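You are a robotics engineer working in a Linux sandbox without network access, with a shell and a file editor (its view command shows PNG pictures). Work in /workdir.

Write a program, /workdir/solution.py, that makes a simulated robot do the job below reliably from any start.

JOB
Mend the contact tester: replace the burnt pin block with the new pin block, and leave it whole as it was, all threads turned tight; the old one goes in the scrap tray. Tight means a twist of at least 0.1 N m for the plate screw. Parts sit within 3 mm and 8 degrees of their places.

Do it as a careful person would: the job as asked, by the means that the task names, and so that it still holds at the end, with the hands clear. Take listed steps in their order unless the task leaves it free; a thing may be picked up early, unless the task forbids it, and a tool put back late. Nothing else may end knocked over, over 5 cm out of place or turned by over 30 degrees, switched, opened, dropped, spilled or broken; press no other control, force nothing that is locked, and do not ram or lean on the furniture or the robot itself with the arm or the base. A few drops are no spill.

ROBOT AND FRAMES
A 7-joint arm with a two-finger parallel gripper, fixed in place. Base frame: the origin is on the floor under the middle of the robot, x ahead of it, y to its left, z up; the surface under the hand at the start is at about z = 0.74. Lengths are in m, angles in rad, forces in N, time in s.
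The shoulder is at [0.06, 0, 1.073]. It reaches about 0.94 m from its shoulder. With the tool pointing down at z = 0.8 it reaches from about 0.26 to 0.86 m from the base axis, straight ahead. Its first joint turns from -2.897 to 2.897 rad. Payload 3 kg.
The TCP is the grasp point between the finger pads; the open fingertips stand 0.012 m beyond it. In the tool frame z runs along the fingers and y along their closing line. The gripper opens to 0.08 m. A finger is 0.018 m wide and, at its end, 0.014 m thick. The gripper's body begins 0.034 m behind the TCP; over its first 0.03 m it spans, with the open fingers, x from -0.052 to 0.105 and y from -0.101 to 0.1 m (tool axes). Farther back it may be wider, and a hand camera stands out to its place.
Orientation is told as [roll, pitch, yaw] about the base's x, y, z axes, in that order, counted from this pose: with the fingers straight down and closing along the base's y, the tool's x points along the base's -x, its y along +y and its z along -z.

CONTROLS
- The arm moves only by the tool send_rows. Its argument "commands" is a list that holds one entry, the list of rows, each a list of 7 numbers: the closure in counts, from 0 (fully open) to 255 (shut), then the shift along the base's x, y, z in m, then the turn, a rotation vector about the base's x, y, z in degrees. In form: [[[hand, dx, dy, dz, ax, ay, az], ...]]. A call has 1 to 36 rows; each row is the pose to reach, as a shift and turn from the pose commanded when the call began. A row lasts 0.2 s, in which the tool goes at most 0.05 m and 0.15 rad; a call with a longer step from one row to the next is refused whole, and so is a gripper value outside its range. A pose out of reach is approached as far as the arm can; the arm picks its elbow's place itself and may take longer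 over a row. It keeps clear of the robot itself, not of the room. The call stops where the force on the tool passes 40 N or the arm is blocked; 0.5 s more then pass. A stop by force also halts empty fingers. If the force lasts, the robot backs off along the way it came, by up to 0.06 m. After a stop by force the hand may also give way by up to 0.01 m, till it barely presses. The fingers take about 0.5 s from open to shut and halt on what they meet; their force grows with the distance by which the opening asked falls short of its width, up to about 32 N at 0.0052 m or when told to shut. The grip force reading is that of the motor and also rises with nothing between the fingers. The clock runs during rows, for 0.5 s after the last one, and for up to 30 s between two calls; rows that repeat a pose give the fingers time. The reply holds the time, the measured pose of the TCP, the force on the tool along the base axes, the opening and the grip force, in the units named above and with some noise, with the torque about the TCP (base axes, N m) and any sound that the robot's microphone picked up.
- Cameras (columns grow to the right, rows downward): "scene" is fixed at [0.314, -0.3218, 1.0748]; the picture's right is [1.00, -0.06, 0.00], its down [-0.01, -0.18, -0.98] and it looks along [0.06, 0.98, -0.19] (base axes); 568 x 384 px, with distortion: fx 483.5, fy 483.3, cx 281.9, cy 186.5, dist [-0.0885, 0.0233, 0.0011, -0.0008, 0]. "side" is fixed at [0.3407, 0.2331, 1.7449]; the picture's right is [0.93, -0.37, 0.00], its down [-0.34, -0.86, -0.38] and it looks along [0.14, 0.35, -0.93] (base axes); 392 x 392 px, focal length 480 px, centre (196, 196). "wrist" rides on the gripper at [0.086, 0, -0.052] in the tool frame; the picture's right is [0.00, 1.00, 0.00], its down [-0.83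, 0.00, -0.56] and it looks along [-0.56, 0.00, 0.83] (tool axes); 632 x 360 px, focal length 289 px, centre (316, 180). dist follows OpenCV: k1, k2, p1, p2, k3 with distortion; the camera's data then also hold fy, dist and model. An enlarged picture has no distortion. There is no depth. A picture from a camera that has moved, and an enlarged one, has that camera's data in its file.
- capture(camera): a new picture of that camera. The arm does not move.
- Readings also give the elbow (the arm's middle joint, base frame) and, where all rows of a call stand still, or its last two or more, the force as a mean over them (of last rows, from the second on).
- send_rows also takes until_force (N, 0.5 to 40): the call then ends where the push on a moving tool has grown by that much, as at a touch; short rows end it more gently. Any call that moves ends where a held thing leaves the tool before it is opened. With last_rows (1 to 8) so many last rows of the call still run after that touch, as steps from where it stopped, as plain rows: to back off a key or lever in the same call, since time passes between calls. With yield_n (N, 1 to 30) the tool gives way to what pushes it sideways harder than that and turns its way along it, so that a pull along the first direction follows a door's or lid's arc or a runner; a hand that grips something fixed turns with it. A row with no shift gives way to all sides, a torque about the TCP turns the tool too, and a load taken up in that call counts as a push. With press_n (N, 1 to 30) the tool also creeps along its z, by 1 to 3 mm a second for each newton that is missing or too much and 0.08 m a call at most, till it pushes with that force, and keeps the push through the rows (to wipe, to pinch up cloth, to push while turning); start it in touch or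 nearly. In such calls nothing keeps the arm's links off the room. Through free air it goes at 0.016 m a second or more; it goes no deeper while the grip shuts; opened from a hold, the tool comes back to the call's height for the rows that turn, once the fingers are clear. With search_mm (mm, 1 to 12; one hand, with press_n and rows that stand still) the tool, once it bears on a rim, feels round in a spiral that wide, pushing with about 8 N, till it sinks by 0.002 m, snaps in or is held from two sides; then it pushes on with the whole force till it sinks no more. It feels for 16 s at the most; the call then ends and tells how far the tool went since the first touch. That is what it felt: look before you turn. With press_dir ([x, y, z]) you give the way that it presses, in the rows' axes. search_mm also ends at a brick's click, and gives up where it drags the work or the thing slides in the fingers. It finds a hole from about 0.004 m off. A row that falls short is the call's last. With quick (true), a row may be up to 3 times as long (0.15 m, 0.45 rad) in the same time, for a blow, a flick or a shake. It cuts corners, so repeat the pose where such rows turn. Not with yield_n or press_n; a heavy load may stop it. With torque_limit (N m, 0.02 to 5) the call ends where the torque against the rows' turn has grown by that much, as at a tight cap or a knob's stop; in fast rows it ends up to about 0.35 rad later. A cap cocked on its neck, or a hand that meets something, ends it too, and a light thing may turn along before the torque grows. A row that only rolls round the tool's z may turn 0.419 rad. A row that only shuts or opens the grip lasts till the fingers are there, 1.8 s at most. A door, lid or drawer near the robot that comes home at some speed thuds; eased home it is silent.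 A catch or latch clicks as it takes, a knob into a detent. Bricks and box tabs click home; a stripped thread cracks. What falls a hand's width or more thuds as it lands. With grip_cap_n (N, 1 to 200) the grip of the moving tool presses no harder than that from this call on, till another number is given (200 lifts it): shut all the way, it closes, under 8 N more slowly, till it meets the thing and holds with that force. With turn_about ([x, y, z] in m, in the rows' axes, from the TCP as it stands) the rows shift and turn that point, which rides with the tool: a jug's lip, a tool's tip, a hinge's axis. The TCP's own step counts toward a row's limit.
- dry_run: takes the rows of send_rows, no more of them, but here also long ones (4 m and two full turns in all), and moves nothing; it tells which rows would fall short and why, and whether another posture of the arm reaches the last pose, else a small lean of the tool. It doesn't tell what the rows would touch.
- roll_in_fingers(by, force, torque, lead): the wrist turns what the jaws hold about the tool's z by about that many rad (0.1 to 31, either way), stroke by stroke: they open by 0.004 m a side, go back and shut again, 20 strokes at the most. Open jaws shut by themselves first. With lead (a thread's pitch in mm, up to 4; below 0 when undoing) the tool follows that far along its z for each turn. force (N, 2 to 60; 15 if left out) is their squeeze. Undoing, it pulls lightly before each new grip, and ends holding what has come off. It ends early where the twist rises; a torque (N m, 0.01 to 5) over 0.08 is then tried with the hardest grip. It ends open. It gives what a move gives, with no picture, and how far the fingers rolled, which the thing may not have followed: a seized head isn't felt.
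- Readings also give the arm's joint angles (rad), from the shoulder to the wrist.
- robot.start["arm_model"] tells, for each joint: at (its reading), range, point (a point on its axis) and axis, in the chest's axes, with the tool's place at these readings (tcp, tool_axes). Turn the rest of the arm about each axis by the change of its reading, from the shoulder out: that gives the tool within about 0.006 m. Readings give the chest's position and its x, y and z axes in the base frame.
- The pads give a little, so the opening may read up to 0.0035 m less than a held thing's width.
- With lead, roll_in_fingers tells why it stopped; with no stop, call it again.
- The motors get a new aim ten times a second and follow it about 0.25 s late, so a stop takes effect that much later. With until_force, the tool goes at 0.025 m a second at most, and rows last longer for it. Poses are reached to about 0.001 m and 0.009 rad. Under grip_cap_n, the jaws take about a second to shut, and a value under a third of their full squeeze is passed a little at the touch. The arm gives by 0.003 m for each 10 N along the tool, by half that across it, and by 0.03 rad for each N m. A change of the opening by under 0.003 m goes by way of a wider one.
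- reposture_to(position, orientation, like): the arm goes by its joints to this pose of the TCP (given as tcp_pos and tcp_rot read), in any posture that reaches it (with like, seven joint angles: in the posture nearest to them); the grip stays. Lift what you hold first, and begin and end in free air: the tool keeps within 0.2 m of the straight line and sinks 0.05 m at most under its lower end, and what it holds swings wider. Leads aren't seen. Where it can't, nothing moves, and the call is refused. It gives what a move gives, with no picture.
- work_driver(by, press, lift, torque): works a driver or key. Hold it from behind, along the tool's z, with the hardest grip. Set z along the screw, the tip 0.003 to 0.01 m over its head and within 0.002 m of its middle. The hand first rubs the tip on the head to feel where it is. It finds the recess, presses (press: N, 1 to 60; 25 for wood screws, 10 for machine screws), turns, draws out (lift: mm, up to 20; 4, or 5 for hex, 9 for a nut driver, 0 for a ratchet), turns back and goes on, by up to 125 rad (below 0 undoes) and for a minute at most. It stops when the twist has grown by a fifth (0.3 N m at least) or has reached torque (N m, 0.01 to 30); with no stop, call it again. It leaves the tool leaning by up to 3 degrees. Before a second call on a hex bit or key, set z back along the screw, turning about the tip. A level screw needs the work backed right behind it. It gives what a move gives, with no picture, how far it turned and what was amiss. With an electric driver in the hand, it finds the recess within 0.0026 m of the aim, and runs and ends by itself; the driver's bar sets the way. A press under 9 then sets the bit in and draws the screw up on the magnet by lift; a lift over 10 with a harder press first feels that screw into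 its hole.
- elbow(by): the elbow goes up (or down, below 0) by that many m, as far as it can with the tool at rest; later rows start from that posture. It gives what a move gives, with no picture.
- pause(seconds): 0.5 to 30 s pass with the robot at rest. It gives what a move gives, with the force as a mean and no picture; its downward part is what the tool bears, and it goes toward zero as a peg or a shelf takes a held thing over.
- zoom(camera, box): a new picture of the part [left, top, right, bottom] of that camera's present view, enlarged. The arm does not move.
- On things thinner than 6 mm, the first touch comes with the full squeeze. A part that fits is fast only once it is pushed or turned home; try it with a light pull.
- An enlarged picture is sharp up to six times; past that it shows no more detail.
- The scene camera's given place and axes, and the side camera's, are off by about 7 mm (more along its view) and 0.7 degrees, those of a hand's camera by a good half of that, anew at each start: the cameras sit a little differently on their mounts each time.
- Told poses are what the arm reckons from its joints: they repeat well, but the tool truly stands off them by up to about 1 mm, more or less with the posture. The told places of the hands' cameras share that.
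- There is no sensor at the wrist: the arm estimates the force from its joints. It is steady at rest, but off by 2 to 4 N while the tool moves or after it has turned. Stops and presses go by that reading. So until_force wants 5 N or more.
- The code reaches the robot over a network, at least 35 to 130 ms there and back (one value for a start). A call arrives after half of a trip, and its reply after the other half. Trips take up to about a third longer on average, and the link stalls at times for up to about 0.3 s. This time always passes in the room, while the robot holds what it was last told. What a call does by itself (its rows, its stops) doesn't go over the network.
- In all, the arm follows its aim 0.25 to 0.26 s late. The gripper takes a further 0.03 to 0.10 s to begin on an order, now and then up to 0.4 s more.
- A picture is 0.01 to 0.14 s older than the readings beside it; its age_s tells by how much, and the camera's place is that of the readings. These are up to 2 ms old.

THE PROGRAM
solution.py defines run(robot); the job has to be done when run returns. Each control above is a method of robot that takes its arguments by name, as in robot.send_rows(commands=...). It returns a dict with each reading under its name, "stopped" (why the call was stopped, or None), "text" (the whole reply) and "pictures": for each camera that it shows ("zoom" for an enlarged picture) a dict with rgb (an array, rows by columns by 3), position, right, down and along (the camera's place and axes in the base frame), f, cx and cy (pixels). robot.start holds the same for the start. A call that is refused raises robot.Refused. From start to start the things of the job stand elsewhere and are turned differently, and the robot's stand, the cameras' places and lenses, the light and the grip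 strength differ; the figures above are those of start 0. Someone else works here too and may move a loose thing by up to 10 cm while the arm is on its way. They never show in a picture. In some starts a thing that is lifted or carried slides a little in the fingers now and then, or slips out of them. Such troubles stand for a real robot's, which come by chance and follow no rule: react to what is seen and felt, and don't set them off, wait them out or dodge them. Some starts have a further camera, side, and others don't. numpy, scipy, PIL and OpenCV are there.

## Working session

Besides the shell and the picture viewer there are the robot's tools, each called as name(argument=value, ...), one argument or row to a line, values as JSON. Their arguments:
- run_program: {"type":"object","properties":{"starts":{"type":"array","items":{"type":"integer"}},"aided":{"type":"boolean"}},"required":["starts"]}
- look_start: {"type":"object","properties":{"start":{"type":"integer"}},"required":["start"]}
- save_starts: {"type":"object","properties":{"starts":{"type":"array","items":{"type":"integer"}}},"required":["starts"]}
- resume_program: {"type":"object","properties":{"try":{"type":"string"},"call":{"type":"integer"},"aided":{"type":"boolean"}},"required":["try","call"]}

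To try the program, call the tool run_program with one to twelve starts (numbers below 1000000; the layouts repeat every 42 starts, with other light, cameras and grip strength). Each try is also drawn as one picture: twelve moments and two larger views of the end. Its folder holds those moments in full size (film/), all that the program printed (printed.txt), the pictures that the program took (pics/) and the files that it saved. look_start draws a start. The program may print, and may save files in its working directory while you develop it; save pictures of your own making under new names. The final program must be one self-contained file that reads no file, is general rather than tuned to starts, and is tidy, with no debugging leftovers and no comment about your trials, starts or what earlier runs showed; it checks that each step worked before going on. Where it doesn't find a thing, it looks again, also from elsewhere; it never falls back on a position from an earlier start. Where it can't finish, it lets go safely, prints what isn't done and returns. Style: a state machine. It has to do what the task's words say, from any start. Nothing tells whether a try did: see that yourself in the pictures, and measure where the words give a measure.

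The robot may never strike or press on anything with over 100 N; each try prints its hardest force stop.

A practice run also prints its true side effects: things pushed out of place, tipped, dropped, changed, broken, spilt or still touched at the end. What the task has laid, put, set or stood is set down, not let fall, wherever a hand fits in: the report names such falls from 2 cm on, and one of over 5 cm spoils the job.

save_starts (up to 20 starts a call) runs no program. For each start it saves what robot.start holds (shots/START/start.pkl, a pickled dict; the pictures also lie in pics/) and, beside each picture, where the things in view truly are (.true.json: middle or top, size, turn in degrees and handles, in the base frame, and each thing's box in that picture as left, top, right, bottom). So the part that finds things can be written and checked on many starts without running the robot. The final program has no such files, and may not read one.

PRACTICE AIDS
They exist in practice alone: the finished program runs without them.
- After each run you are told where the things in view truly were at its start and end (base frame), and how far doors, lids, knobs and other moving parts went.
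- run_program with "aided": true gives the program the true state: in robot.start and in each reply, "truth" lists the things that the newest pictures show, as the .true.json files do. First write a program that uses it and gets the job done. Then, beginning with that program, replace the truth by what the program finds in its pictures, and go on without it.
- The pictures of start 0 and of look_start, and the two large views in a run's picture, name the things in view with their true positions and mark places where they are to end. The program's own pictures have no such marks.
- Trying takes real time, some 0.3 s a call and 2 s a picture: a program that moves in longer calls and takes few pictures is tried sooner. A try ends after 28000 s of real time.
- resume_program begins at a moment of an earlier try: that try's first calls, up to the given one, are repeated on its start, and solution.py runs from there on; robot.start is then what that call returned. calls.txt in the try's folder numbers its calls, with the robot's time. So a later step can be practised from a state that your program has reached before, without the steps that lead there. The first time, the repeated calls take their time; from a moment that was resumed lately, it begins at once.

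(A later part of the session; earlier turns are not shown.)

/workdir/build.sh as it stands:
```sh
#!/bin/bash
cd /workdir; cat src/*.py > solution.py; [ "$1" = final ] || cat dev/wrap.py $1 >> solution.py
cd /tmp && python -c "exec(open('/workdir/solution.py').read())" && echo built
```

run_program(
  starts=[8,5,18,20],
  aided=true,
)

```text
start 8: the program ran to its end; ended at 602 s after 298 calls; force stops 2, the hardest at 40 N; side effects: none; picture: runs/031_start8/film.png
truly, at the start (base frame, m): new pin block middle [0.421, 0.548, 0.758], turned -162.0 degrees; keeper plate middle [0.514, 0.578, 0.8], turned -45.0 degrees; brass spacer middle [0.463, 0.629, 0.811], turned -45.0 degrees; nest plate middle [0.514, 0.578, 0.831], turned -45.0 degrees; plate screw middle [0.463, 0.629, 0.822], turned -45.0 degrees; plate screw middle [0.565, 0.527, 0.822], turned -45.0 degrees; burnt pin block middle [0.531, 0.561, 0.798], turned -45.0 degrees; scrap tray top [0.613, 0.394, 0.744], turned -49.0 degrees; electric cross screwdriver middle [0.706, 0.483, 0.899], turned -45.0 degrees
truly, at the end (base frame, m): new pin block middle [0.421, 0.548, 0.758], turned -162.0 degrees; keeper plate middle [0.514, 0.578, 0.8], turned -45.0 degrees; brass spacer middle [0.463, 0.629, 0.811], turned -45.0 degrees; nest plate middle [0.514, 0.578, 0.83], turned -45.0 degrees; plate screw middle [0.463, 0.629, 0.822], turned -125.0 degrees; plate screw middle [0.565, 0.527, 0.822], turned -14.0 degrees; burnt pin block middle [0.531, 0.561, 0.798], turned -45.0 degrees; scrap tray top [0.613, 0.394, 0.744], turned -49.0 degrees; screw stand middle [0.397, 0.737, 0.749], turned -45.0 degrees; electric cross screwdriver middle [0.708, 0.487, 0.899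], turned -37.0 degrees; way bar (green end pushed in: it drives in; red: o middle [0.704, 0.482, 0.849], slid to 0.005 (shut -0.005, open 0.005); scrap tray middle [0.613, 0.394, 0.752], turned -49.0 degrees; leaflet middle [0.645, 0.873, 0.873], turned -43.0 degrees; cross screwdriver middle [0.768, 0.423, 0.841], turned -45.0 degrees
truly, parts that move: way bar (green end pushed in: it drives in; red: o slides from -5 (shut) to 5 (open) mm: 5 at the start, -5 to 5 on the way, 5 at the end; electric cross screwdriver shaft turns from 0 (shut) to 360 (open) degrees: 0 at the start, 0 to 7802.4 on the way, 1350.2 at the end
EXPERIMENT lose(1,0,-150,12)
The contact tester is mended.
sim 602 real 503 cpu 50 pics 71

start 5: the program ran to its end; ended at 577 s after 282 calls; force stops 0; side effects: none; picture: runs/031_start5/film.png
truly, at the start (base frame, m): new pin block middle [0.675, 0.515, 0.758], turned 125.0 degrees; keeper plate middle [0.549, 0.472, 0.8], turned -45.0 degrees; brass spacer middle [0.499, 0.523, 0.811], turned -45.0 degrees; nest plate middle [0.549, 0.472, 0.831], turned -45.0 degrees; plate screw middle [0.499, 0.523, 0.822], turned -45.0 degrees; burnt pin block middle [0.566, 0.455, 0.798], turned -45.0 degrees; scrap tray top [0.648, 0.288, 0.744], turned -49.0 degrees; screw stand middle [0.433, 0.631, 0.749], turned -45.0 degrees
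truly, at the end (base frame, m): new pin block middle [0.675, 0.515, 0.758], turned 125.0 degrees; keeper plate middle [0.549, 0.472, 0.8], turned -45.0 degrees; brass spacer middle [0.499, 0.523, 0.811], turned -45.0 degrees; nest plate middle [0.549, 0.472, 0.83], turned -45.0 degrees; plate screw middle [0.499, 0.523, 0.822], turned -34.0 degrees; plate screw middle [0.6, 0.421, 0.822], turned 56.0 degrees; burnt pin block middle [0.566, 0.455, 0.798], turned -45.0 degrees; scrap tray top [0.648, 0.288, 0.744], turned -49.0 degrees; screw stand middle [0.433, 0.631, 0.749], turned -45.0 degrees; electric cross screwdriver middle [0.741, 0.377, 0.899], turned -45.0 degrees; way bar (green end pushed in: it drives in; red: o middle [0.738, 0.374, 0.848], slid to 0.005 (shut -0.005, open 0.005); electric cross screwdriver shaft middle [0.742, 0.378, 0.795], turned to 815.8 degrees (shut 0.0, open 360.0); scrap tray middle [0.648, 0.288, 0.752], turned -49.0 degrees; leaflet middle [0.768, 0.687, 0.873], turned -41.0 degrees; cross screwdriver middle [0.803, 0.317, 0.841], turned -45.0 degrees
truly, parts that move: way bar (green end pushed in: it drives in; red: o slides from -5 (shut) to 5 (open) mm: 5 at the start, -5 to 5 on the way, 5 at the end; electric cross screwdriver shaft turns from 0 (shut) to 360 (open) degrees: 0 at the start, 0 to 7206.3 on the way, 815.8 at the end
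EXPERIMENT lose(-1,-150,-80,12)
The contact tester is mended.
sim 577 real 479 cpu 48 pics 73

start 18: the program ran to its end; ended at 822 s after 390 calls; force stops 0; side effects: none; picture: runs/031_start18/film.png
truly, at the start (base frame, m): new pin block middle [0.564, 0.65, 0.758], turned -91.0 degrees; keeper plate middle [0.514, 0.578, 0.8], turned -45.0 degrees; brass spacer middle [0.463, 0.629, 0.811], turned -45.0 degrees; nest plate middle [0.514, 0.578, 0.831], turned -45.0 degrees; plate screw middle [0.463, 0.629, 0.822], turned -45.0 degrees; plate screw middle [0.565, 0.527, 0.822], turned -45.0 degrees; burnt pin block middle [0.53, 0.561, 0.798], turned -45.0 degrees; scrap tray top [0.613, 0.394, 0.744], turned -49.0 degrees; scrap tray middle [0.613, 0.394, 0.752], turned -49.0 degrees; electric cross screwdriver middle [0.706, 0.484, 0.899], turned -45.0 degrees; way bar (green end pushed in: it drives in; red: o middle [0.703, 0.48, 0.848], slid to 0.005 (shut -0.005, open 0.005); cross screwdriver middle [0.768, 0.423, 0.841], turned -45.0 degrees
truly, at the end (base frame, m): new pin block middle [0.564, 0.65, 0.758], turned -91.0 degrees; keeper plate middle [0.514, 0.578, 0.8], turned -45.0 degrees; brass spacer middle [0.463, 0.629, 0.811], turned -45.0 degrees; nest plate middle [0.514, 0.578, 0.831], turned -45.0 degrees; plate screw middle [0.463, 0.629, 0.828], turned 33.0 degrees; plate screw middle [0.559, 0.586, 0.784], turned -71.0 degrees; burnt pin block middle [0.53, 0.561, 0.798], turned -45.0 degrees; scrap tray top [0.613, 0.394, 0.744], turned -49.0 degrees; electric cross screwdriver middle [0.709, 0.485, 0.899], turned 141.0 degrees; way bar (green end pushed in: it drives in; red: o middle [0.711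, 0.489, 0.848], slid to 0.005 (shut -0.005, open 0.005); screw stand middle [0.397, 0.737, 0.749], turned -45.0 degrees; leaflet middle [0.765, 0.712, 0.873], turned -49.0 degrees; electric cross screwdriver shaft middle [0.707, 0.484, 0.795], turned to 7733.7 degrees (shut 0.0, open 360.0); cross screwdriver middle [0.768, 0.423, 0.841], turned -45.0 degrees; scrap tray middle [0.613, 0.394, 0.752], turned -49.0 degrees
truly, parts that move: way bar (green end pushed in: it drives in; red: o slides from -5 (shut) to 5 (open) mm: 5 at the start, -5 to 5 on the way, 5 at the end; electric cross screwdriver shaft turns from 0 (shut) to 360 (open) degrees: 0 at the start, 0 to 7733.7 on the way, 7733.7 at the end
EXPERIMENT lose(1,0,-4,96)
Trying to put a fallen screw back into the nest plate: the fallen screw is no longer in the fingers.
Trying to put a fallen screw back into the nest plate: the fallen screw is not to be seen.
Trying to put a fallen screw back into the nest plate: the fallen screw is not to be seen.
Trying to put a fallen screw back into the nest plate: the fallen screw is not to be seen.
Trying to put a fallen screw back into the nest plate: the fallen screw is not to be seen.
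Trying to put a fallen screw back into the nest plate: the fallen screw is not to be seen.
Not done: see that the screws stand in their threads; tighten the plate screws; put the driver back as it stood; inspect the work.
sim 822 real 630 cpu 147 pics 160

start 20: the program ran to its end; ended at 571 s after 282 calls; force stops 0; side effects: none; picture: runs/031_start20/film.png
truly, at the start (base frame, m): new pin block middle [0.413, 0.577, 0.758], turned -138.0 degrees; keeper plate middle [0.479, 0.613, 0.8], turned -45.0 degrees; brass spacer middle [0.428, 0.664, 0.811], turned -45.0 degrees; nest plate middle [0.479, 0.613, 0.831], turned -45.0 degrees; plate screw middle [0.428, 0.664, 0.822], turned -45.0 degrees; burnt pin block middle [0.495, 0.596, 0.798], turned -45.0 degrees; scrap tray top [0.578, 0.429, 0.744], turned -49.0 degrees
truly, at the end (base frame, m): new pin block middle [0.413, 0.577, 0.758], turned -138.0 degrees; keeper plate middle [0.479, 0.613, 0.8], turned -45.0 degrees; brass spacer middle [0.428, 0.664, 0.811], turned -45.0 degrees; nest plate middle [0.479, 0.613, 0.83], turned -45.0 degrees; plate screw middle [0.428, 0.664, 0.822], turned 50.0 degrees; plate screw middle [0.53, 0.562, 0.822], turned -82.0 degrees; burnt pin block middle [0.495, 0.596, 0.798], turned -45.0 degrees; scrap tray top [0.578, 0.429, 0.744], turned -49.0 degrees; screw stand middle [0.362, 0.772, 0.749], turned -45.0 degrees; electric cross screwdriver middle [0.673, 0.517, 0.899], turned -38.0 degrees; way bar (green end pushed in: it drives in; red: o middle [0.669, 0.514, 0.848], slid to 0.005 (shut -0.005, open 0.005); leaflet middle [0.651, 0.813, 0.873], turned -47.0 degrees; electric cross screwdriver shaft middle [0.671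, 0.519, 0.795], turned to 3624.3 degrees (shut 0.0, open 360.0); scrap tray middle [0.578, 0.429, 0.752], turned -49.0 degrees; cross screwdriver middle [0.732, 0.458, 0.841], turned -45.0 degrees
truly, parts that move: way bar (green end pushed in: it drives in; red: o slides from -5 (shut) to 5 (open) mm: 5 at the start, -5 to 5 on the way, 5 at the end; electric cross screwdriver shaft turns from 0 (shut) to 360 (open) degrees: 0 at the start, 0 to 8664.9 on the way, 3624.3 at the end
EXPERIMENT lose(-1,60,-170,15)
The contact tester is mended.
sim 571 real 471 cpu 48 pics 73
```

```bash
cd /workdir; sed -n '/STATE FETCH/,/no longer/p' runs/031_start18/log.txt | sed -n '/RIGHT_WAY/,$p'| tail -22 | cut -c1-150 | sed -E 's/ +/ /g'; grep TRUE runs/031_start18/log.txt | tail -2; cp -r src /tmp/src_031; ./build.sh
```

```text
 304.6 RIGHT_WAY_ROUND ('0.46', '[-1.2 -1.4 89.1] y59.5 l[-62.5 -42.6]') cpu0.4
 304.6 CHOOSE_GRASP (array([-0. , 6.3, 25.3]), np.float64(-90.0), np.float64(78.0), (0.011, 0.019)) cpu1.9
 304.6 > [-14.1 17.5 161.6] y124.3 l[2.8 1.9] 15 gap19
 310.6 [-14.1 17.2 161.3] y124.3 l[3. 1.7] F [ 0.2 -1.3 0.7] T-0.17 o19.6 
 310.6 PIC 43 f560 bias [ 0.4 1.2 -0.6]
 310.6 FIT 43 fallen screw 0.48 [-1.9 -2. 89.1] y-148.6 l[-64.5 -39.3]
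 310.6 > [-13.8 17.6 161.6] y121.6 l[2.4 2.6] 3 gap19
 312.0 [-14. 17.8 161.7] y121.8 l[2.6 2.4] F [ 1.5 -0.4 0.7] T-0.22 o19.6 
 312.0 > [-13.8 17.6 101.6] y121.6 l[2.4 2.6] 25 {'until_force': 10} gap19
 317.6 [-13.1 17.9 101.2] y121.8 l[2.6 2.4] F [-1.1 0.8 -1. ] T-0.04 o19.6 
 317.6 > [-13.6 17.7 101.5] y121.6 l[2.5 2.6] 2 gap4
 318.9 [-13. 17.9 101.2] y121.8 l[2.4 2.9] F [-0.4 0.5 -0.6] T0.07 o10.1 
 318.9 > [-13.5 17.7 104.4] y121.7 l[2.4 2.6] 6 {'until_force': 14} gap4
 320.6 [-13.2 18. 104. ] y121.8 l[2.4 2.9] F [-0.8 0.1 0.3] T-0.10 o10.1 
 320.6 > [-13.5 17.7 161.4] y121.7 l[2.4 2.6] 13 {'until_force': 14} gap4
 323.5 [-13.5 18. 152. ] y121.8 l[2.4 2.9] F [ 1. -0.2 -0.6] T0.21 o3.2 stopped in row 12: the held thing left the tool; the commanded pose is
 323.5 > [-13.5 18. 152. ] y121.8 l[2.4 2.9] 2 gap11
 324.6 [-13.5 17.9 152. ] y121.8 l[2.4 2.9] F [ 0.4 -0.2 -0.8] T0.18 o11.2 
 324.6 SETBACK the fallen screw is no longer in the fingers
 273.4 TRUE head [-6.9  4.7 92.2] t79 y-47.0 [-71.9  -0.8  88.2] t0 y33.0
 275.5 TRUE head [-6.9  4.7 92.2] t79 y-47.0 [-71.9  -0.8  88.2] t0 y33.0
built
```

run_program(
  starts=[42,43,44,45,46,47,48,49,50,51,52,58],
)

```text
start 42: the program ran to its end; ended at 844 s after 406 calls; force stops 0; side effects: none; picture: runs/032_start42/film.png
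truly, at the start (base frame, m): new pin block middle [0.287, 0.607, 0.758], turned 144.0 degrees; keeper plate middle [0.514, 0.578, 0.8], turned -45.0 degrees; brass spacer middle [0.463, 0.629, 0.811], turned -45.0 degrees; nest plate middle [0.514, 0.578, 0.831], turned -45.0 degrees; plate screw middle [0.463, 0.629, 0.822], turned -45.0 degrees; plate screw middle [0.565, 0.527, 0.822], turned -45.0 degrees; burnt pin block middle [0.531, 0.561, 0.798], turned -45.0 degrees; scrap tray top [0.613, 0.394, 0.744], turned -49.0 degrees
truly, at the end (base frame, m): new pin block middle [0.531, 0.561, 0.798], turned 135.0 degrees; keeper plate middle [0.514, 0.578, 0.8], turned -45.0 degrees; brass spacer middle [0.463, 0.629, 0.811], turned -45.0 degrees; nest plate middle [0.514, 0.578, 0.83], turned -45.0 degrees; plate screw middle [0.463, 0.629, 0.822], turned 112.0 degrees; plate screw middle [0.565, 0.527, 0.822], turned -100.0 degrees; burnt pin block middle [0.613, 0.394, 0.762], turned -139.0 degrees; scrap tray top [0.613, 0.394, 0.744], turned -49.0 degrees; electric cross screwdriver middle [0.708, 0.482, 0.899], turned -37.0 degrees; way bar (green end pushed in: it drives in; red: o middle [0.705, 0.479, 0.848], slid to 0.005 (shut -0.005, open 0.005); scrap tray middle [0.613, 0.394, 0.752], turned -49.0 degrees; electric cross screwdriver shaft middle [0.707, 0.484, 0.795], turned to 1267.4 degrees (shut 0.0, open 360.0); cross screwdriver middle [0.768, 0.423, 0.841], turned -45.0 degrees; screw stand middle [0.397, 0.737, 0.749], turned -45.0 degrees
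truly, parts that move: way bar (green end pushed in: it drives in; red: o slides from -5 (shut) to 5 (open) mm: 5 at the start, -5 to 5 on the way, 5 at the end; electric cross screwdriver shaft turns from 0 (shut) to 360 (open) degrees: 0 at the start, 0 to 7270.6 on the way, 1267.4 at the end
The contact tester is mended.
sim 844 real 706 cpu 41 pics 89

start 43: the program ran to its end; ended at 830 s after 399 calls; force stops 0; side effects: none; picture: runs/032_start43/film.png
truly, at the start (base frame, m): new pin block middle [0.348, 0.459, 0.758], turned -174.0 degrees; keeper plate middle [0.585, 0.507, 0.8], turned -45.0 degrees; brass spacer middle [0.534, 0.558, 0.811], turned -45.0 degrees; nest plate middle [0.585, 0.507, 0.831], turned -45.0 degrees; plate screw middle [0.534, 0.558, 0.822], turned -45.0 degrees; burnt pin block middle [0.601, 0.491, 0.798], turned -45.0 degrees; scrap tray top [0.684, 0.323, 0.744], turned -49.0 degrees
truly, at the end (base frame, m): new pin block middle [0.601, 0.491, 0.798], turned -45.0 degrees; keeper plate middle [0.585, 0.508, 0.8], turned -45.0 degrees; brass spacer middle [0.534, 0.558, 0.811], turned -42.0 degrees; nest plate middle [0.585, 0.507, 0.83], turned -45.0 degrees; plate screw middle [0.534, 0.558, 0.822], turned -19.0 degrees; plate screw middle [0.636, 0.456, 0.822], turned 173.0 degrees; burnt pin block middle [0.685, 0.324, 0.762], turned -139.0 degrees; scrap tray top [0.684, 0.323, 0.744], turned -49.0 degrees; electric cross screwdriver middle [0.78, 0.414, 0.899], turned -37.0 degrees; way bar (green end pushed in: it drives in; red: o middle [0.776, 0.41, 0.849], slid to 0.005 (shut -0.005, open 0.005); scrap tray middle [0.684, 0.323, 0.752], turned -49.0 degrees; electric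 cross screwdriver shaft middle [0.778, 0.414, 0.795], turned to 816.5 degrees (shut 0.0, open 360.0); cross screwdriver middle [0.838, 0.353, 0.841], turned -45.0 degrees; screw stand middle [0.468, 0.666, 0.749], turned -45.0 degrees
truly, parts that move: way bar (green end pushed in: it drives in; red: o slides from -5 (shut) to 5 (open) mm: 5 at the start, -5 to 5 on the way, 5 at the end; electric cross screwdriver shaft turns from 0 (shut) to 360 (open) degrees: 0 at the start, 0 to 7387 on the way, 816.5 at the end
Trying to take off the nest plate, the spacers and the keeper plate: the second spacer is no longer in the fingers.
The contact tester is mended.
sim 830 real 744 cpu 61 pics 100

start 44: the program ran to its end; ended at 905 s after 418 calls; force stops 0; side effects: none; picture: runs/032_start44/film.png
truly, at the start (base frame, m): new pin block middle [0.378, 0.622, 0.758], turned -88.0 degrees; keeper plate middle [0.549, 0.613, 0.8], turned -45.0 degrees; brass spacer middle [0.499, 0.664, 0.811], turned -45.0 degrees; nest plate middle [0.549, 0.613, 0.831], turned -45.0 degrees; plate screw middle [0.499, 0.664, 0.822], turned -45.0 degrees; plate screw middle [0.6, 0.562, 0.822], turned -45.0 degrees; burnt pin block middle [0.566, 0.596, 0.798], turned -45.0 degrees; scrap tray top [0.648, 0.429, 0.744], turned -49.0 degrees
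truly, at the end (base frame, m): new pin block middle [0.566, 0.596, 0.798], turned -45.0 degrees; keeper plate middle [0.55, 0.613, 0.8], turned -45.0 degrees; brass spacer middle [0.498, 0.665, 0.811], turned 9.0 degrees; nest plate middle [0.55, 0.613, 0.83], turned -45.0 degrees; plate screw middle [0.499, 0.664, 0.822], turned 113.0 degrees; plate screw middle [0.6, 0.562, 0.822], turned -74.0 degrees; burnt pin block middle [0.649, 0.43, 0.762], turned -139.0 degrees; scrap tray top [0.648, 0.429, 0.744], turned -49.0 degrees; electric cross screwdriver middle [0.744, 0.519, 0.899], turned -45.0 degrees; way bar (green end pushed in: it drives in; red: o middle [0.74, 0.516, 0.849], slid to 0.005 (shut -0.005, open 0.005); scrap tray middle [0.648, 0.429, 0.752], turned -49.0 degrees; electric cross screwdriver shaft middle [0.743, 0.519, 0.795], turned to 2103.7 degrees (shut 0.0, open 360.0); cross screwdriver middle [0.803, 0.458, 0.841], turned -45.0 degrees; screw stand middle [0.433, 0.772, 0.749], turned -45.0 degrees
truly, parts that move: way bar (green end pushed in: it drives in; red: o slides from -5 (shut) to 5 (open) mm: 5 at the start, -5 to 5 on the way, 5 at the end; electric cross screwdriver shaft turns from 0 (shut) to 360 (open) degrees: 0 at the start, 0 to 7984.4 on the way, 2103.7 at the end
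Trying to take off the nest plate, the spacers and the keeper plate: the first spacer is no longer in the fingers.
The contact tester is mended.
sim 905 real 760 cpu 45 pics 97

start 45: the program ran to its end; ended at 816 s after 387 calls; force stops 0; side effects: none; picture: runs/032_start45/film.png
truly, at the start (base frame, m): new pin block middle [0.302, 0.466, 0.758], turned -41.0 degrees; keeper plate middle [0.479, 0.542, 0.8], turned -45.0 degrees; brass spacer middle [0.428, 0.593, 0.811], turned -45.0 degrees; brass spacer middle [0.53, 0.491, 0.811], turned -45.0 degrees; nest plate middle [0.479, 0.542, 0.831], turned -45.0 degrees; plate screw middle [0.428, 0.593, 0.822], turned -45.0 degrees; plate screw middle [0.53, 0.491, 0.822], turned -45.0 degrees; burnt pin block middle [0.495, 0.526, 0.798], turned -45.0 degrees; scrap tray top [0.404, 0.453, 0.744], turned 22.0 degrees; scrap tray middle [0.404, 0.453, 0.752], turned 22.0 degrees; electric cross screwdriver middle [0.671, 0.448, 0.899], turned -45.0 degrees; way bar (green end pushed in: it drives in; red: o middle [0.667, 0.445, 0.848], slid to 0.005 (shut -0.005, open 0.005); cross screwdriver middle [0.732, 0.388, 0.841], turned -45.0 degrees; electric cross screwdriver shaft middle [0.671, 0.448, 0.795], turned to 0.0 degrees (shut 0.0, open 360.0)
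truly, at the end (base frame, m): new pin block middle [0.495, 0.526, 0.798], turned -45.0 degrees; keeper plate middle [0.479, 0.543, 0.8], turned -45.0 degrees; brass spacer middle [0.428, 0.594, 0.811], turned -45.0 degrees; brass spacer middle [0.53, 0.491, 0.811], turned -16.0 degrees; nest plate middle [0.479, 0.542, 0.83], turned -45.0 degrees; plate screw middle [0.428, 0.593, 0.822], turned -91.0 degrees; plate screw middle [0.53, 0.491, 0.822], turned -37.0 degrees; burnt pin block middle [0.403, 0.455, 0.762], turned -98.0 degrees; scrap tray top [0.404, 0.453, 0.744], turned 22.0 degrees; scrap tray middle [0.404, 0.453, 0.752], turned 22.0 degrees; electric cross screwdriver middle [0.67, 0.447, 0.899], turned -45.0 degrees; way bar (green end pushed in: it drives in; red: o middle [0.667, 0.444, 0.848], slid to 0.005 (shut -0.005, open 0.005); electric cross screwdriver shaft middle [0.671, 0.449, 0.795], turned to 1720.2 degrees (shut 0.0, open 360.0); cross screwdriver middle [0.732, 0.388, 0.841], turned -45.0 degrees; screw stand middle [0.362, 0.701, 0.749], turned -45.0 degrees
truly, parts that move: way bar (green end pushed in: it drives in; red: o slides from -5 (shut) to 5 (open) mm: 5 at the start, -5 to 5 on the way, 5 at the end; electric cross screwdriver shaft turns from 0 (shut) to 360 (open) degrees: 0 at the start, 0 to 8570.6 on the way, 1720.2 at the end
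Trying to take off the nest plate, the spacers and the keeper plate: the first spacer is no longer in the fingers.
The contact tester is mended.
sim 816 real 738 cpu 53 pics 100

start 46: the program ran to its end; ended at 892 s after 427 calls; force stops 1, the hardest at 40 N; side effects: none; picture: runs/032_start46/film.png
truly, at the start (base frame, m): new pin block middle [0.516, 0.537, 0.758], turned -8.0 degrees; keeper plate middle [0.585, 0.578, 0.8], turned -45.0 degrees; brass spacer middle [0.534, 0.629, 0.811], turned -45.0 degrees; brass spacer middle [0.636, 0.527, 0.811], turned -45.0 degrees; nest plate middle [0.585, 0.578, 0.831], turned -45.0 degrees; plate screw middle [0.636, 0.527, 0.822], turned -45.0 degrees; burnt pin block middle [0.601, 0.561, 0.798], turned -45.0 degrees; scrap tray top [0.684, 0.394, 0.744], turned -49.0 degrees
truly, at the end (base frame, m): new pin block middle [0.601, 0.562, 0.798], turned -45.0 degrees; keeper plate middle [0.585, 0.578, 0.8], turned -45.0 degrees; brass spacer middle [0.534, 0.628, 0.811], turned -45.0 degrees; nest plate middle [0.585, 0.578, 0.83], turned -45.0 degrees; plate screw middle [0.534, 0.629, 0.822], turned 88.0 degrees; plate screw middle [0.636, 0.527, 0.822], turned -72.0 degrees; burnt pin block middle [0.683, 0.394, 0.762], turned -140.0 degrees; scrap tray top [0.684, 0.394, 0.744], turned -49.0 degrees; electric cross screwdriver middle [0.776, 0.483, 0.899], turned -44.0 degrees; way bar (green end pushed in: it drives in; red: o middle [0.773, 0.48, 0.848], slid to 0.005 (shut -0.005, open 0.005); scrap tray middle [0.684, 0.394, 0.752], turned -49.0 degrees; electric cross screwdriver shaft middle [0.777, 0.484, 0.795], turned to -1516.7 degrees (shut 0.0, open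 360.0); cross screwdriver middle [0.838, 0.423, 0.841], turned -45.0 degrees; screw stand middle [0.468, 0.737, 0.749], turned -45.0 degrees
truly, parts that move: way bar (green end pushed in: it drives in; red: o slides from -5 (shut) to 5 (open) mm: 5 at the start, -5 to 5 on the way, 5 at the end; electric cross screwdriver shaft turns from 0 (shut) to 360 (open) degrees: 0 at the start, -1516.7 to 7621.3 on the way, -1516.7 at the end
Trying to fit the new pin block, the keeper plate, the spacers and the nest plate: the new pin block does not sit in its place.
The contact tester is mended.
sim 892 real 757 cpu 44 pics 93

start 47: the program ran to its end; ended at 867 s after 393 calls; force stops 2, the hardest at 40 N; side effects: none; picture: runs/032_start47/film.png
truly, at the start (base frame, m): new pin block middle [0.675, 0.515, 0.758], turned 125.0 degrees; keeper plate middle [0.549, 0.472, 0.8], turned -45.0 degrees; brass spacer middle [0.499, 0.523, 0.811], turned -45.0 degrees; nest plate middle [0.549, 0.472, 0.831], turned -45.0 degrees; plate screw middle [0.499, 0.523, 0.822], turned -45.0 degrees; plate screw middle [0.6, 0.421, 0.822], turned -45.0 degrees; burnt pin block middle [0.566, 0.455, 0.798], turned -45.0 degrees; scrap tray top [0.648, 0.288, 0.744], turned -49.0 degrees; screw stand middle [0.433, 0.631, 0.749], turned -45.0 degrees; electric cross screwdriver middle [0.741, 0.377, 0.899], turned -45.0 degrees
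truly, at the end (base frame, m): new pin block middle [0.566, 0.455, 0.798], turned -45.0 degrees; keeper plate middle [0.549, 0.472, 0.8], turned -45.0 degrees; brass spacer middle [0.499, 0.523, 0.811], turned -45.0 degrees; nest plate middle [0.55, 0.472, 0.83], turned -45.0 degrees; plate screw middle [0.499, 0.523, 0.822], turned 22.0 degrees; plate screw middle [0.6, 0.421, 0.822], turned -159.0 degrees; burnt pin block middle [0.649, 0.288, 0.762], turned -139.0 degrees; scrap tray top [0.648, 0.288, 0.744], turned -49.0 degrees; electric cross screwdriver middle [0.74, 0.378, 0.899], turned -53.0 degrees; way bar (green end pushed in: it drives in; red: o middle [0.737, 0.375, 0.848], slid to 0.005 (shut -0.005, open 0.005); scrap tray middle [0.648, 0.288, 0.752], turned -49.0 degrees; electric cross screwdriver shaft middle [0.742, 0.378, 0.795], turned to 644.1 degrees (shut 0.0, open 360.0); cross screwdriver middle [0.803, 0.317, 0.841], turned -45.0 degrees; screw stand middle [0.433, 0.631, 0.749], turned -45.0 degrees
truly, parts that move: way bar (green end pushed in: it drives in; red: o slides from -5 (shut) to 5 (open) mm: 5 at the start, -5 to 5 on the way, 5 at the end; electric cross screwdriver shaft turns from 0 (shut) to 360 (open) degrees: 0 at the start, 0 to 8090.2 on the way, 644.1 at the end
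The contact tester is mended.
sim 866 real 771 cpu 67 pics 95

start 48: the program ran to its end; ended at 857 s after 413 calls; force stops 1, the hardest at 40 N; side effects: none; picture: runs/032_start48/film.png
truly, at the start (base frame, m): new pin block middle [0.406, 0.65, 0.758], turned 167.0 degrees; keeper plate middle [0.549, 0.613, 0.8], turned -45.0 degrees; brass spacer middle [0.498, 0.664, 0.811], turned -45.0 degrees; nest plate middle [0.549, 0.613, 0.831], turned -45.0 degrees; plate screw middle [0.498, 0.664, 0.822], turned -45.0 degrees; plate screw middle [0.6, 0.562, 0.822], turned -45.0 degrees; burnt pin block middle [0.566, 0.597, 0.798], turned -45.0 degrees; scrap tray top [0.648, 0.429, 0.744], turned -49.0 degrees; scrap tray middle [0.648, 0.429, 0.752], turned -49.0 degrees
truly, at the end (base frame, m): new pin block middle [0.566, 0.597, 0.798], turned -45.0 degrees; keeper plate middle [0.549, 0.612, 0.8], turned -45.0 degrees; brass spacer middle [0.498, 0.664, 0.811], turned -58.0 degrees; nest plate middle [0.549, 0.614, 0.83], turned -45.0 degrees; plate screw middle [0.498, 0.664, 0.822], turned -163.0 degrees; plate screw middle [0.6, 0.562, 0.822], turned -117.0 degrees; burnt pin block middle [0.649, 0.43, 0.762], turned -139.0 degrees; scrap tray top [0.648, 0.429, 0.744], turned -49.0 degrees; electric cross screwdriver middle [0.743, 0.518, 0.899], turned -45.0 degrees; way bar (green end pushed in: it drives in; red: o middle [0.739, 0.515, 0.848], slid to 0.005 (shut -0.005, open 0.005); scrap tray middle [0.648, 0.429, 0.752], turned -49.0 degrees; electric cross screwdriver shaft middle [0.742, 0.519, 0.795], turned to 2213.2 degrees (shut 0.0, open 360.0); cross screwdriver middle [0.803, 0.459, 0.841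], turned -45.0 degrees; screw stand middle [0.432, 0.772, 0.749], turned -45.0 degrees
truly, parts that move: way bar (green end pushed in: it drives in; red: o slides from -5 (shut) to 5 (open) mm: 5 at the start, -5 to 5 on the way, 5 at the end; electric cross screwdriver shaft turns from 0 (shut) to 360 (open) degrees: 0 at the start, 0 to 8759.1 on the way, 2213.2 at the end
The contact tester is mended.
sim 857 real 699 cpu 40 pics 89

start 49: the program ran to its end; ended at 476 s after 235 calls; force stops 0; side effects: none; picture: runs/032_start49/film.png
truly, at the start (base frame, m): new pin block middle [0.43, 0.639, 0.758], turned -157.0 degrees; keeper plate middle [0.514, 0.436, 0.8], turned -45.0 degrees; brass spacer middle [0.463, 0.487, 0.811], turned -45.0 degrees; nest plate middle [0.514, 0.436, 0.831], turned -45.0 degrees; plate screw middle [0.463, 0.487, 0.822], turned -45.0 degrees; burnt pin block middle [0.531, 0.42, 0.798], turned -45.0 degrees; scrap tray top [0.491, 0.32, 0.744], turned 143.0 degrees; screw stand middle [0.397, 0.596, 0.749], turned -45.0 degrees; scrap tray middle [0.491, 0.32, 0.752], turned 143.0 degrees
truly, at the end (base frame, m): new pin block middle [0.43, 0.639, 0.758], turned -157.0 degrees; keeper plate middle [0.464, 0.189, 0.744], turned 135.0 degrees; brass spacer middle [0.352, 0.302, 0.747], turned -45.0 degrees; brass spacer middle [0.564, 0.231, 0.747], turned -45.0 degrees; nest plate middle [0.324, 0.444, 0.752], turned -45.0 degrees; plate screw middle [0.273, 0.494, 0.75], turned 46.0 degrees; plate screw middle [0.375, 0.392, 0.75], turned 69.0 degrees; burnt pin block middle [0.281, 0.345, 0.758], turned -90.0 degrees; scrap tray top [0.488, 0.321, 0.744], turned 144.0 degrees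; scrap tray middle [0.488, 0.321, 0.752], turned 144.0 degrees; screw stand middle [0.397, 0.596, 0.749], turned -45.0 degrees; electric cross screwdriver shaft middle [0.707, 0.343, 0.795], turned to 9257.8 degrees (shut 0.0, open 360.0); way bar (green end pushed in: it drives in; red: o middle [0.713, 0.346, 0.848], slid to 0.005 (shut -0.005, open 0.005); electric cross screwdriver middle [0.71, 0.344, 0.899], turned 125.0 degrees
truly, parts that move: way bar (green end pushed in: it drives in; red: o slides from -5 (shut) to 5 (open) mm: 5 at the start, -5 to 5 on the way, 5 at the end; electric cross screwdriver shaft turns from 0 (shut) to 360 (open) degrees: 0 at the start, 0 to 9257.8 on the way, 9257.8 at the end
Trying to put the burnt pin block in the scrap tray: the burnt pin block does not go down to its place.
Trying to put the burnt pin block in the scrap tray: the hand cannot bring the burnt pin block to its place.
Trying to put the burnt pin block in the scrap tray: the hand cannot bring the burnt pin block to its place.
Trying to put the burnt pin block in the scrap tray: the hand cannot bring the burnt pin block to its place.
Trying to put the burnt pin block in the scrap tray: the hand cannot bring the burnt pin block to its place.
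Trying to put the burnt pin block in the scrap tray: the hand cannot bring the burnt pin block to its place.
Not done: put the burnt pin block in the scrap tray; fit the new pin block, the keeper plate, the spacers and the nest plate; see that the screws stand in their threads; tighten the plate screws; put the driver back as it stood; inspect the work.
sim 475 real 416 cpu 30 pics 56

start 50: the program ran to its end; ended at 783 s after 372 calls; force stops 1, the hardest at 40 N; side effects: none; picture: runs/032_start50/film.png
truly, at the start (base frame, m): new pin block middle [0.421, 0.548, 0.758], turned -162.0 degrees; keeper plate middle [0.514, 0.578, 0.8], turned -45.0 degrees; brass spacer middle [0.463, 0.629, 0.811], turned -45.0 degrees; nest plate middle [0.514, 0.578, 0.831], turned -45.0 degrees; plate screw middle [0.463, 0.629, 0.822], turned -45.0 degrees; plate screw middle [0.565, 0.527, 0.822], turned -45.0 degrees; burnt pin block middle [0.531, 0.561, 0.798], turned -45.0 degrees; scrap tray top [0.613, 0.394, 0.744], turned -49.0 degrees; electric cross screwdriver middle [0.706, 0.483, 0.899], turned -45.0 degrees; scrap tray middle [0.613, 0.394, 0.752], turned -49.0 degrees; way bar (green end pushed in: it drives in; red: o middle [0.703, 0.48, 0.848], slid to 0.005 (shut -0.005, open 0.005); electric cross screwdriver shaft middle [0.707, 0.484, 0.795], turned to 0.0 degrees (shut 0.0, open 360.0); cross screwdriver middle [0.768, 0.423, 0.841], turned -45.0 degrees; screw stand middle [0.397, 0.737, 0.749], turned -45.0 degrees
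truly, at the end (base frame, m): new pin block middle [0.531, 0.561, 0.798], turned -45.0 degrees; keeper plate middle [0.514, 0.578, 0.8], turned -45.0 degrees; brass spacer middle [0.463, 0.629, 0.811], turned -45.0 degrees; nest plate middle [0.514, 0.578, 0.83], turned -45.0 degrees; plate screw middle [0.463, 0.629, 0.822], turned -28.0 degrees; plate screw middle [0.565, 0.527, 0.822], turned -117.0 degrees; burnt pin block middle [0.614, 0.395, 0.762], turned -139.0 degrees; scrap tray top [0.613, 0.394, 0.744], turned -49.0 degrees; electric cross screwdriver middle [0.705, 0.484, 0.899], turned -37.0 degrees; way bar (green end pushed in: it drives in; red: o middle [0.703, 0.48, 0.848], slid to 0.005 (shut -0.005, open 0.005); scrap tray middle [0.613, 0.394, 0.752], turned -49.0 degrees; electric cross screwdriver shaft middle [0.706, 0.484, 0.795], turned to 1614.5 degrees (shut 0.0, open 360.0); cross screwdriver middle [0.768, 0.423, 0.841], turned -45.0 degrees; screw stand middle [0.397, 0.737, 0.749], turned -45.0 degrees
truly, parts that move: way bar (green end pushed in: it drives in; red: o slides from -5 (shut) to 5 (open) mm: 5 at the start, -5 to 5 on the way, 5 at the end; electric cross screwdriver shaft turns from 0 (shut) to 360 (open) degrees: 0 at the start, 0 to 7448.4 on the way, 1614.5 at the end
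The contact tester is mended.
sim 782 real 643 cpu 42 pics 85

start 51: the program ran to its end; ended at 782 s after 379 calls; force stops 0; side effects: none; picture: runs/032_start51/film.png
truly, at the start (base frame, m): new pin block middle [0.389, 0.492, 0.758], turned 17.0 degrees; keeper plate middle [0.479, 0.613, 0.8], turned -45.0 degrees; brass spacer middle [0.428, 0.664, 0.811], turned -45.0 degrees; nest plate middle [0.479, 0.613, 0.831], turned -45.0 degrees; scrap tray top [0.578, 0.429, 0.744], turned -49.0 degrees
truly, at the end (base frame, m): new pin block middle [0.495, 0.597, 0.798], turned 135.0 degrees; keeper plate middle [0.479, 0.612, 0.8], turned -45.0 degrees; brass spacer middle [0.428, 0.663, 0.811], turned -45.0 degrees; nest plate middle [0.479, 0.614, 0.83], turned -45.0 degrees; plate screw middle [0.428, 0.664, 0.822], turned -78.0 degrees; plate screw middle [0.53, 0.562, 0.822], turned -175.0 degrees; burnt pin block middle [0.578, 0.43, 0.762], turned -139.0 degrees; scrap tray top [0.578, 0.429, 0.744], turned -49.0 degrees; electric cross screwdriver middle [0.672, 0.517, 0.899], turned -37.0 degrees; way bar (green end pushed in: it drives in; red: o middle [0.669, 0.514, 0.848], slid to 0.005 (shut -0.005, open 0.005); scrap tray middle [0.578, 0.429, 0.752], turned -49.0 degrees; cross screwdriver middle [0.732, 0.458, 0.841], turned -45.0 degrees; screw stand middle [0.362, 0.772, 0.749], turned -45.0 degrees; leaflet middle [0.516, 0.834, 0.873], turned -39.0 degrees
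truly, parts that move: way bar (green end pushed in: it drives in; red: o slides from -5 (shut) to 5 (open) mm: 5 at the start, -5 to 5 on the way, 5 at the end; electric cross screwdriver shaft turns from 0 (shut) to 360 (open) degrees: 0 at the start, 0 to 8030.4 on the way, 2134.7 at the end
The contact tester is mended.
sim 782 real 656 cpu 39 pics 89

start 52: the program ran to its end; ended at 609 s after 285 calls; force stops 0; side effects: none; picture: runs/032_start52/film.png
truly, at the start (base frame, m): new pin block middle [0.267, 0.713, 0.758], turned 42.0 degrees; keeper plate middle [0.478, 0.543, 0.8], turned -45.0 degrees; brass spacer middle [0.428, 0.593, 0.811], turned -45.0 degrees; nest plate middle [0.478, 0.543, 0.831], turned -45.0 degrees; plate screw middle [0.428, 0.593, 0.822], turned -45.0 degrees; plate screw middle [0.529, 0.492, 0.822], turned -45.0 degrees; burnt pin block middle [0.495, 0.526, 0.798], turned -45.0 degrees; scrap tray top [0.306, 0.526, 0.744], turned -140.0 degrees; electric cross screwdriver middle [0.67, 0.448, 0.899], turned -45.0 degrees; way bar (green end pushed in: it drives in; red: o middle [0.667, 0.445, 0.848], slid to 0.005 (shut -0.005, open 0.005); cross screwdriver middle [0.732, 0.388, 0.841], turned -45.0 degrees; electric cross screwdriver shaft middle [0.671, 0.449, 0.795], turned to 0.0 degrees (shut 0.0, open 360.0); scrap tray middle [0.306, 0.526, 0.752], turned -140.0 degrees
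truly, at the end (base frame, m): new pin block middle [0.495, 0.526, 0.798], turned 135.0 degrees; keeper plate middle [0.407, 0.473, 0.76], turned -54.0 degrees; brass spacer middle [0.245, 0.621, 0.747], turned -45.0 degrees; brass spacer middle [0.572, 0.296, 0.747], turned -52.0 degrees; nest plate middle [0.429, 0.38, 0.752], turned -45.0 degrees; plate screw middle [0.379, 0.431, 0.75], turned -177.0 degrees; burnt pin block middle [0.305, 0.526, 0.762], turned -79.0 degrees; scrap tray top [0.304, 0.524, 0.744], turned -141.0 degrees; electric cross screwdriver middle [0.668, 0.448, 0.899], turned -45.0 degrees; way bar (green end pushed in: it drives in; red: o middle [0.666, 0.445, 0.848], slid to 0.005 (shut -0.005, open 0.005); cross screwdriver middle [0.732, 0.388, 0.841], turned -45.0 degrees; electric cross screwdriver shaft middle [0.671, 0.449, 0.795], turned to 8076.4 degrees (shut 0.0, open 360.0); leaflet middle [0.72, 0.732, 0.873], turned -46.0 degrees
truly, parts that move: way bar (green end pushed in: it drives in; red: o slides from -5 (shut) to 5 (open) mm: 5 at the start, -5 to 5 on the way, 5 at the end; electric cross screwdriver shaft turns from 0 (shut) to 360 (open) degrees: 0 at the start, 0 to 8076.4 on the way, 8076.4 at the end
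Trying to take off the nest plate, the spacers and the keeper plate: the first spacer is no longer in the fingers.
Trying to fit the new pin block, the keeper plate, the spacers and the nest plate: the keeper plate is no longer in the fingers.
Trying to fit the new pin block, the keeper plate, the spacers and the nest plate: there is no way to take hold of the keeper plate as it lies.
Trying to push a part out into the open: there is no way to get at the keeper plate.
Trying to push a part out into the open: there is no way to get at the keeper plate.
Trying to push a part out into the open: there is no way to get at the keeper plate.
Trying to push a part out into the open: there is no way to get at the keeper plate.
Not done: fit the new pin block, the keeper plate, the spacers and the nest plate; see that the screws stand in their threads; tighten the plate screws; put the driver back as it stood; inspect the work.
sim 609 real 508 cpu 48 pics 74

start 58: the program ran to its end; ended at 834 s after 405 calls; force stops 0; side effects: none; picture: runs/032_start58/film.png
truly, at the start (base frame, m): new pin block middle [0.249, 0.778, 0.758], turned 135.0 degrees; keeper plate middle [0.514, 0.648, 0.8], turned -45.0 degrees; brass spacer middle [0.463, 0.699, 0.811], turned -45.0 degrees; nest plate middle [0.514, 0.648, 0.831], turned -45.0 degrees; plate screw middle [0.463, 0.699, 0.822], turned -45.0 degrees; plate screw middle [0.565, 0.598, 0.822], turned -45.0 degrees; burnt pin block middle [0.531, 0.632, 0.798], turned -45.0 degrees; scrap tray top [0.613, 0.465, 0.744], turned -49.0 degrees; electric cross screwdriver middle [0.706, 0.554, 0.899], turned -45.0 degrees; scrap tray middle [0.613, 0.465, 0.752], turned -49.0 degrees; way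 bar (green end pushed in: it drives in; red: o middle [0.703, 0.551, 0.848], slid to 0.005 (shut -0.005, open 0.005)
truly, at the end (base frame, m): new pin block middle [0.531, 0.632, 0.798], turned 135.0 degrees; keeper plate middle [0.515, 0.648, 0.8], turned -45.0 degrees; brass spacer middle [0.464, 0.699, 0.811], turned -46.0 degrees; nest plate middle [0.514, 0.649, 0.83], turned -45.0 degrees; plate screw middle [0.463, 0.699, 0.822], turned -21.0 degrees; plate screw middle [0.565, 0.598, 0.822], turned 130.0 degrees; burnt pin block middle [0.613, 0.466, 0.762], turned -139.0 degrees; scrap tray top [0.613, 0.465, 0.744], turned -49.0 degrees; electric cross screwdriver middle [0.708, 0.553, 0.899], turned -44.0 degrees; way bar (green end pushed in: it drives in; red: o middle [0.704, 0.55, 0.848], slid to 0.005 (shut -0.005, open 0.005); scrap tray middle [0.613, 0.465, 0.752], turned -49.0 degrees; cross screwdriver middle [0.768, 0.494, 0.841], turned -45.0 degrees; screw stand middle [0.397, 0.808, 0.749], turned -45.0 degrees
truly, parts that move: way bar (green end pushed in: it drives in; red: o slides from -5 (shut) to 5 (open) mm: 5 at the start, -5 to 5 on the way, 5 at the end; electric cross screwdriver shaft turns from 0 (shut) to 360 (open) degrees: 0 at the start, 0 to 7994.2 on the way, 2239.2 at the end
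The contact tester is mended.
sim 834 real 706 cpu 44 pics 89
```

```bash
cd /workdir; ls; wc -l src/*.py
```

```text
L
M
build.sh
dev
mont.py
pics
runs
shots
solution.py
src
start0
summ.py
   122 src/00_head.py
   137 src/10_shape.py
   170 src/20_hand.py
   251 src/30_view.py
   143 src/40_things.py
   211 src/50_scene.py
   140 src/60_pilot.py
   170 src/65_lookout.py
   134 src/70_handler.py
   268 src/80_driver.py
   317 src/90_job.py
  2063 total
```

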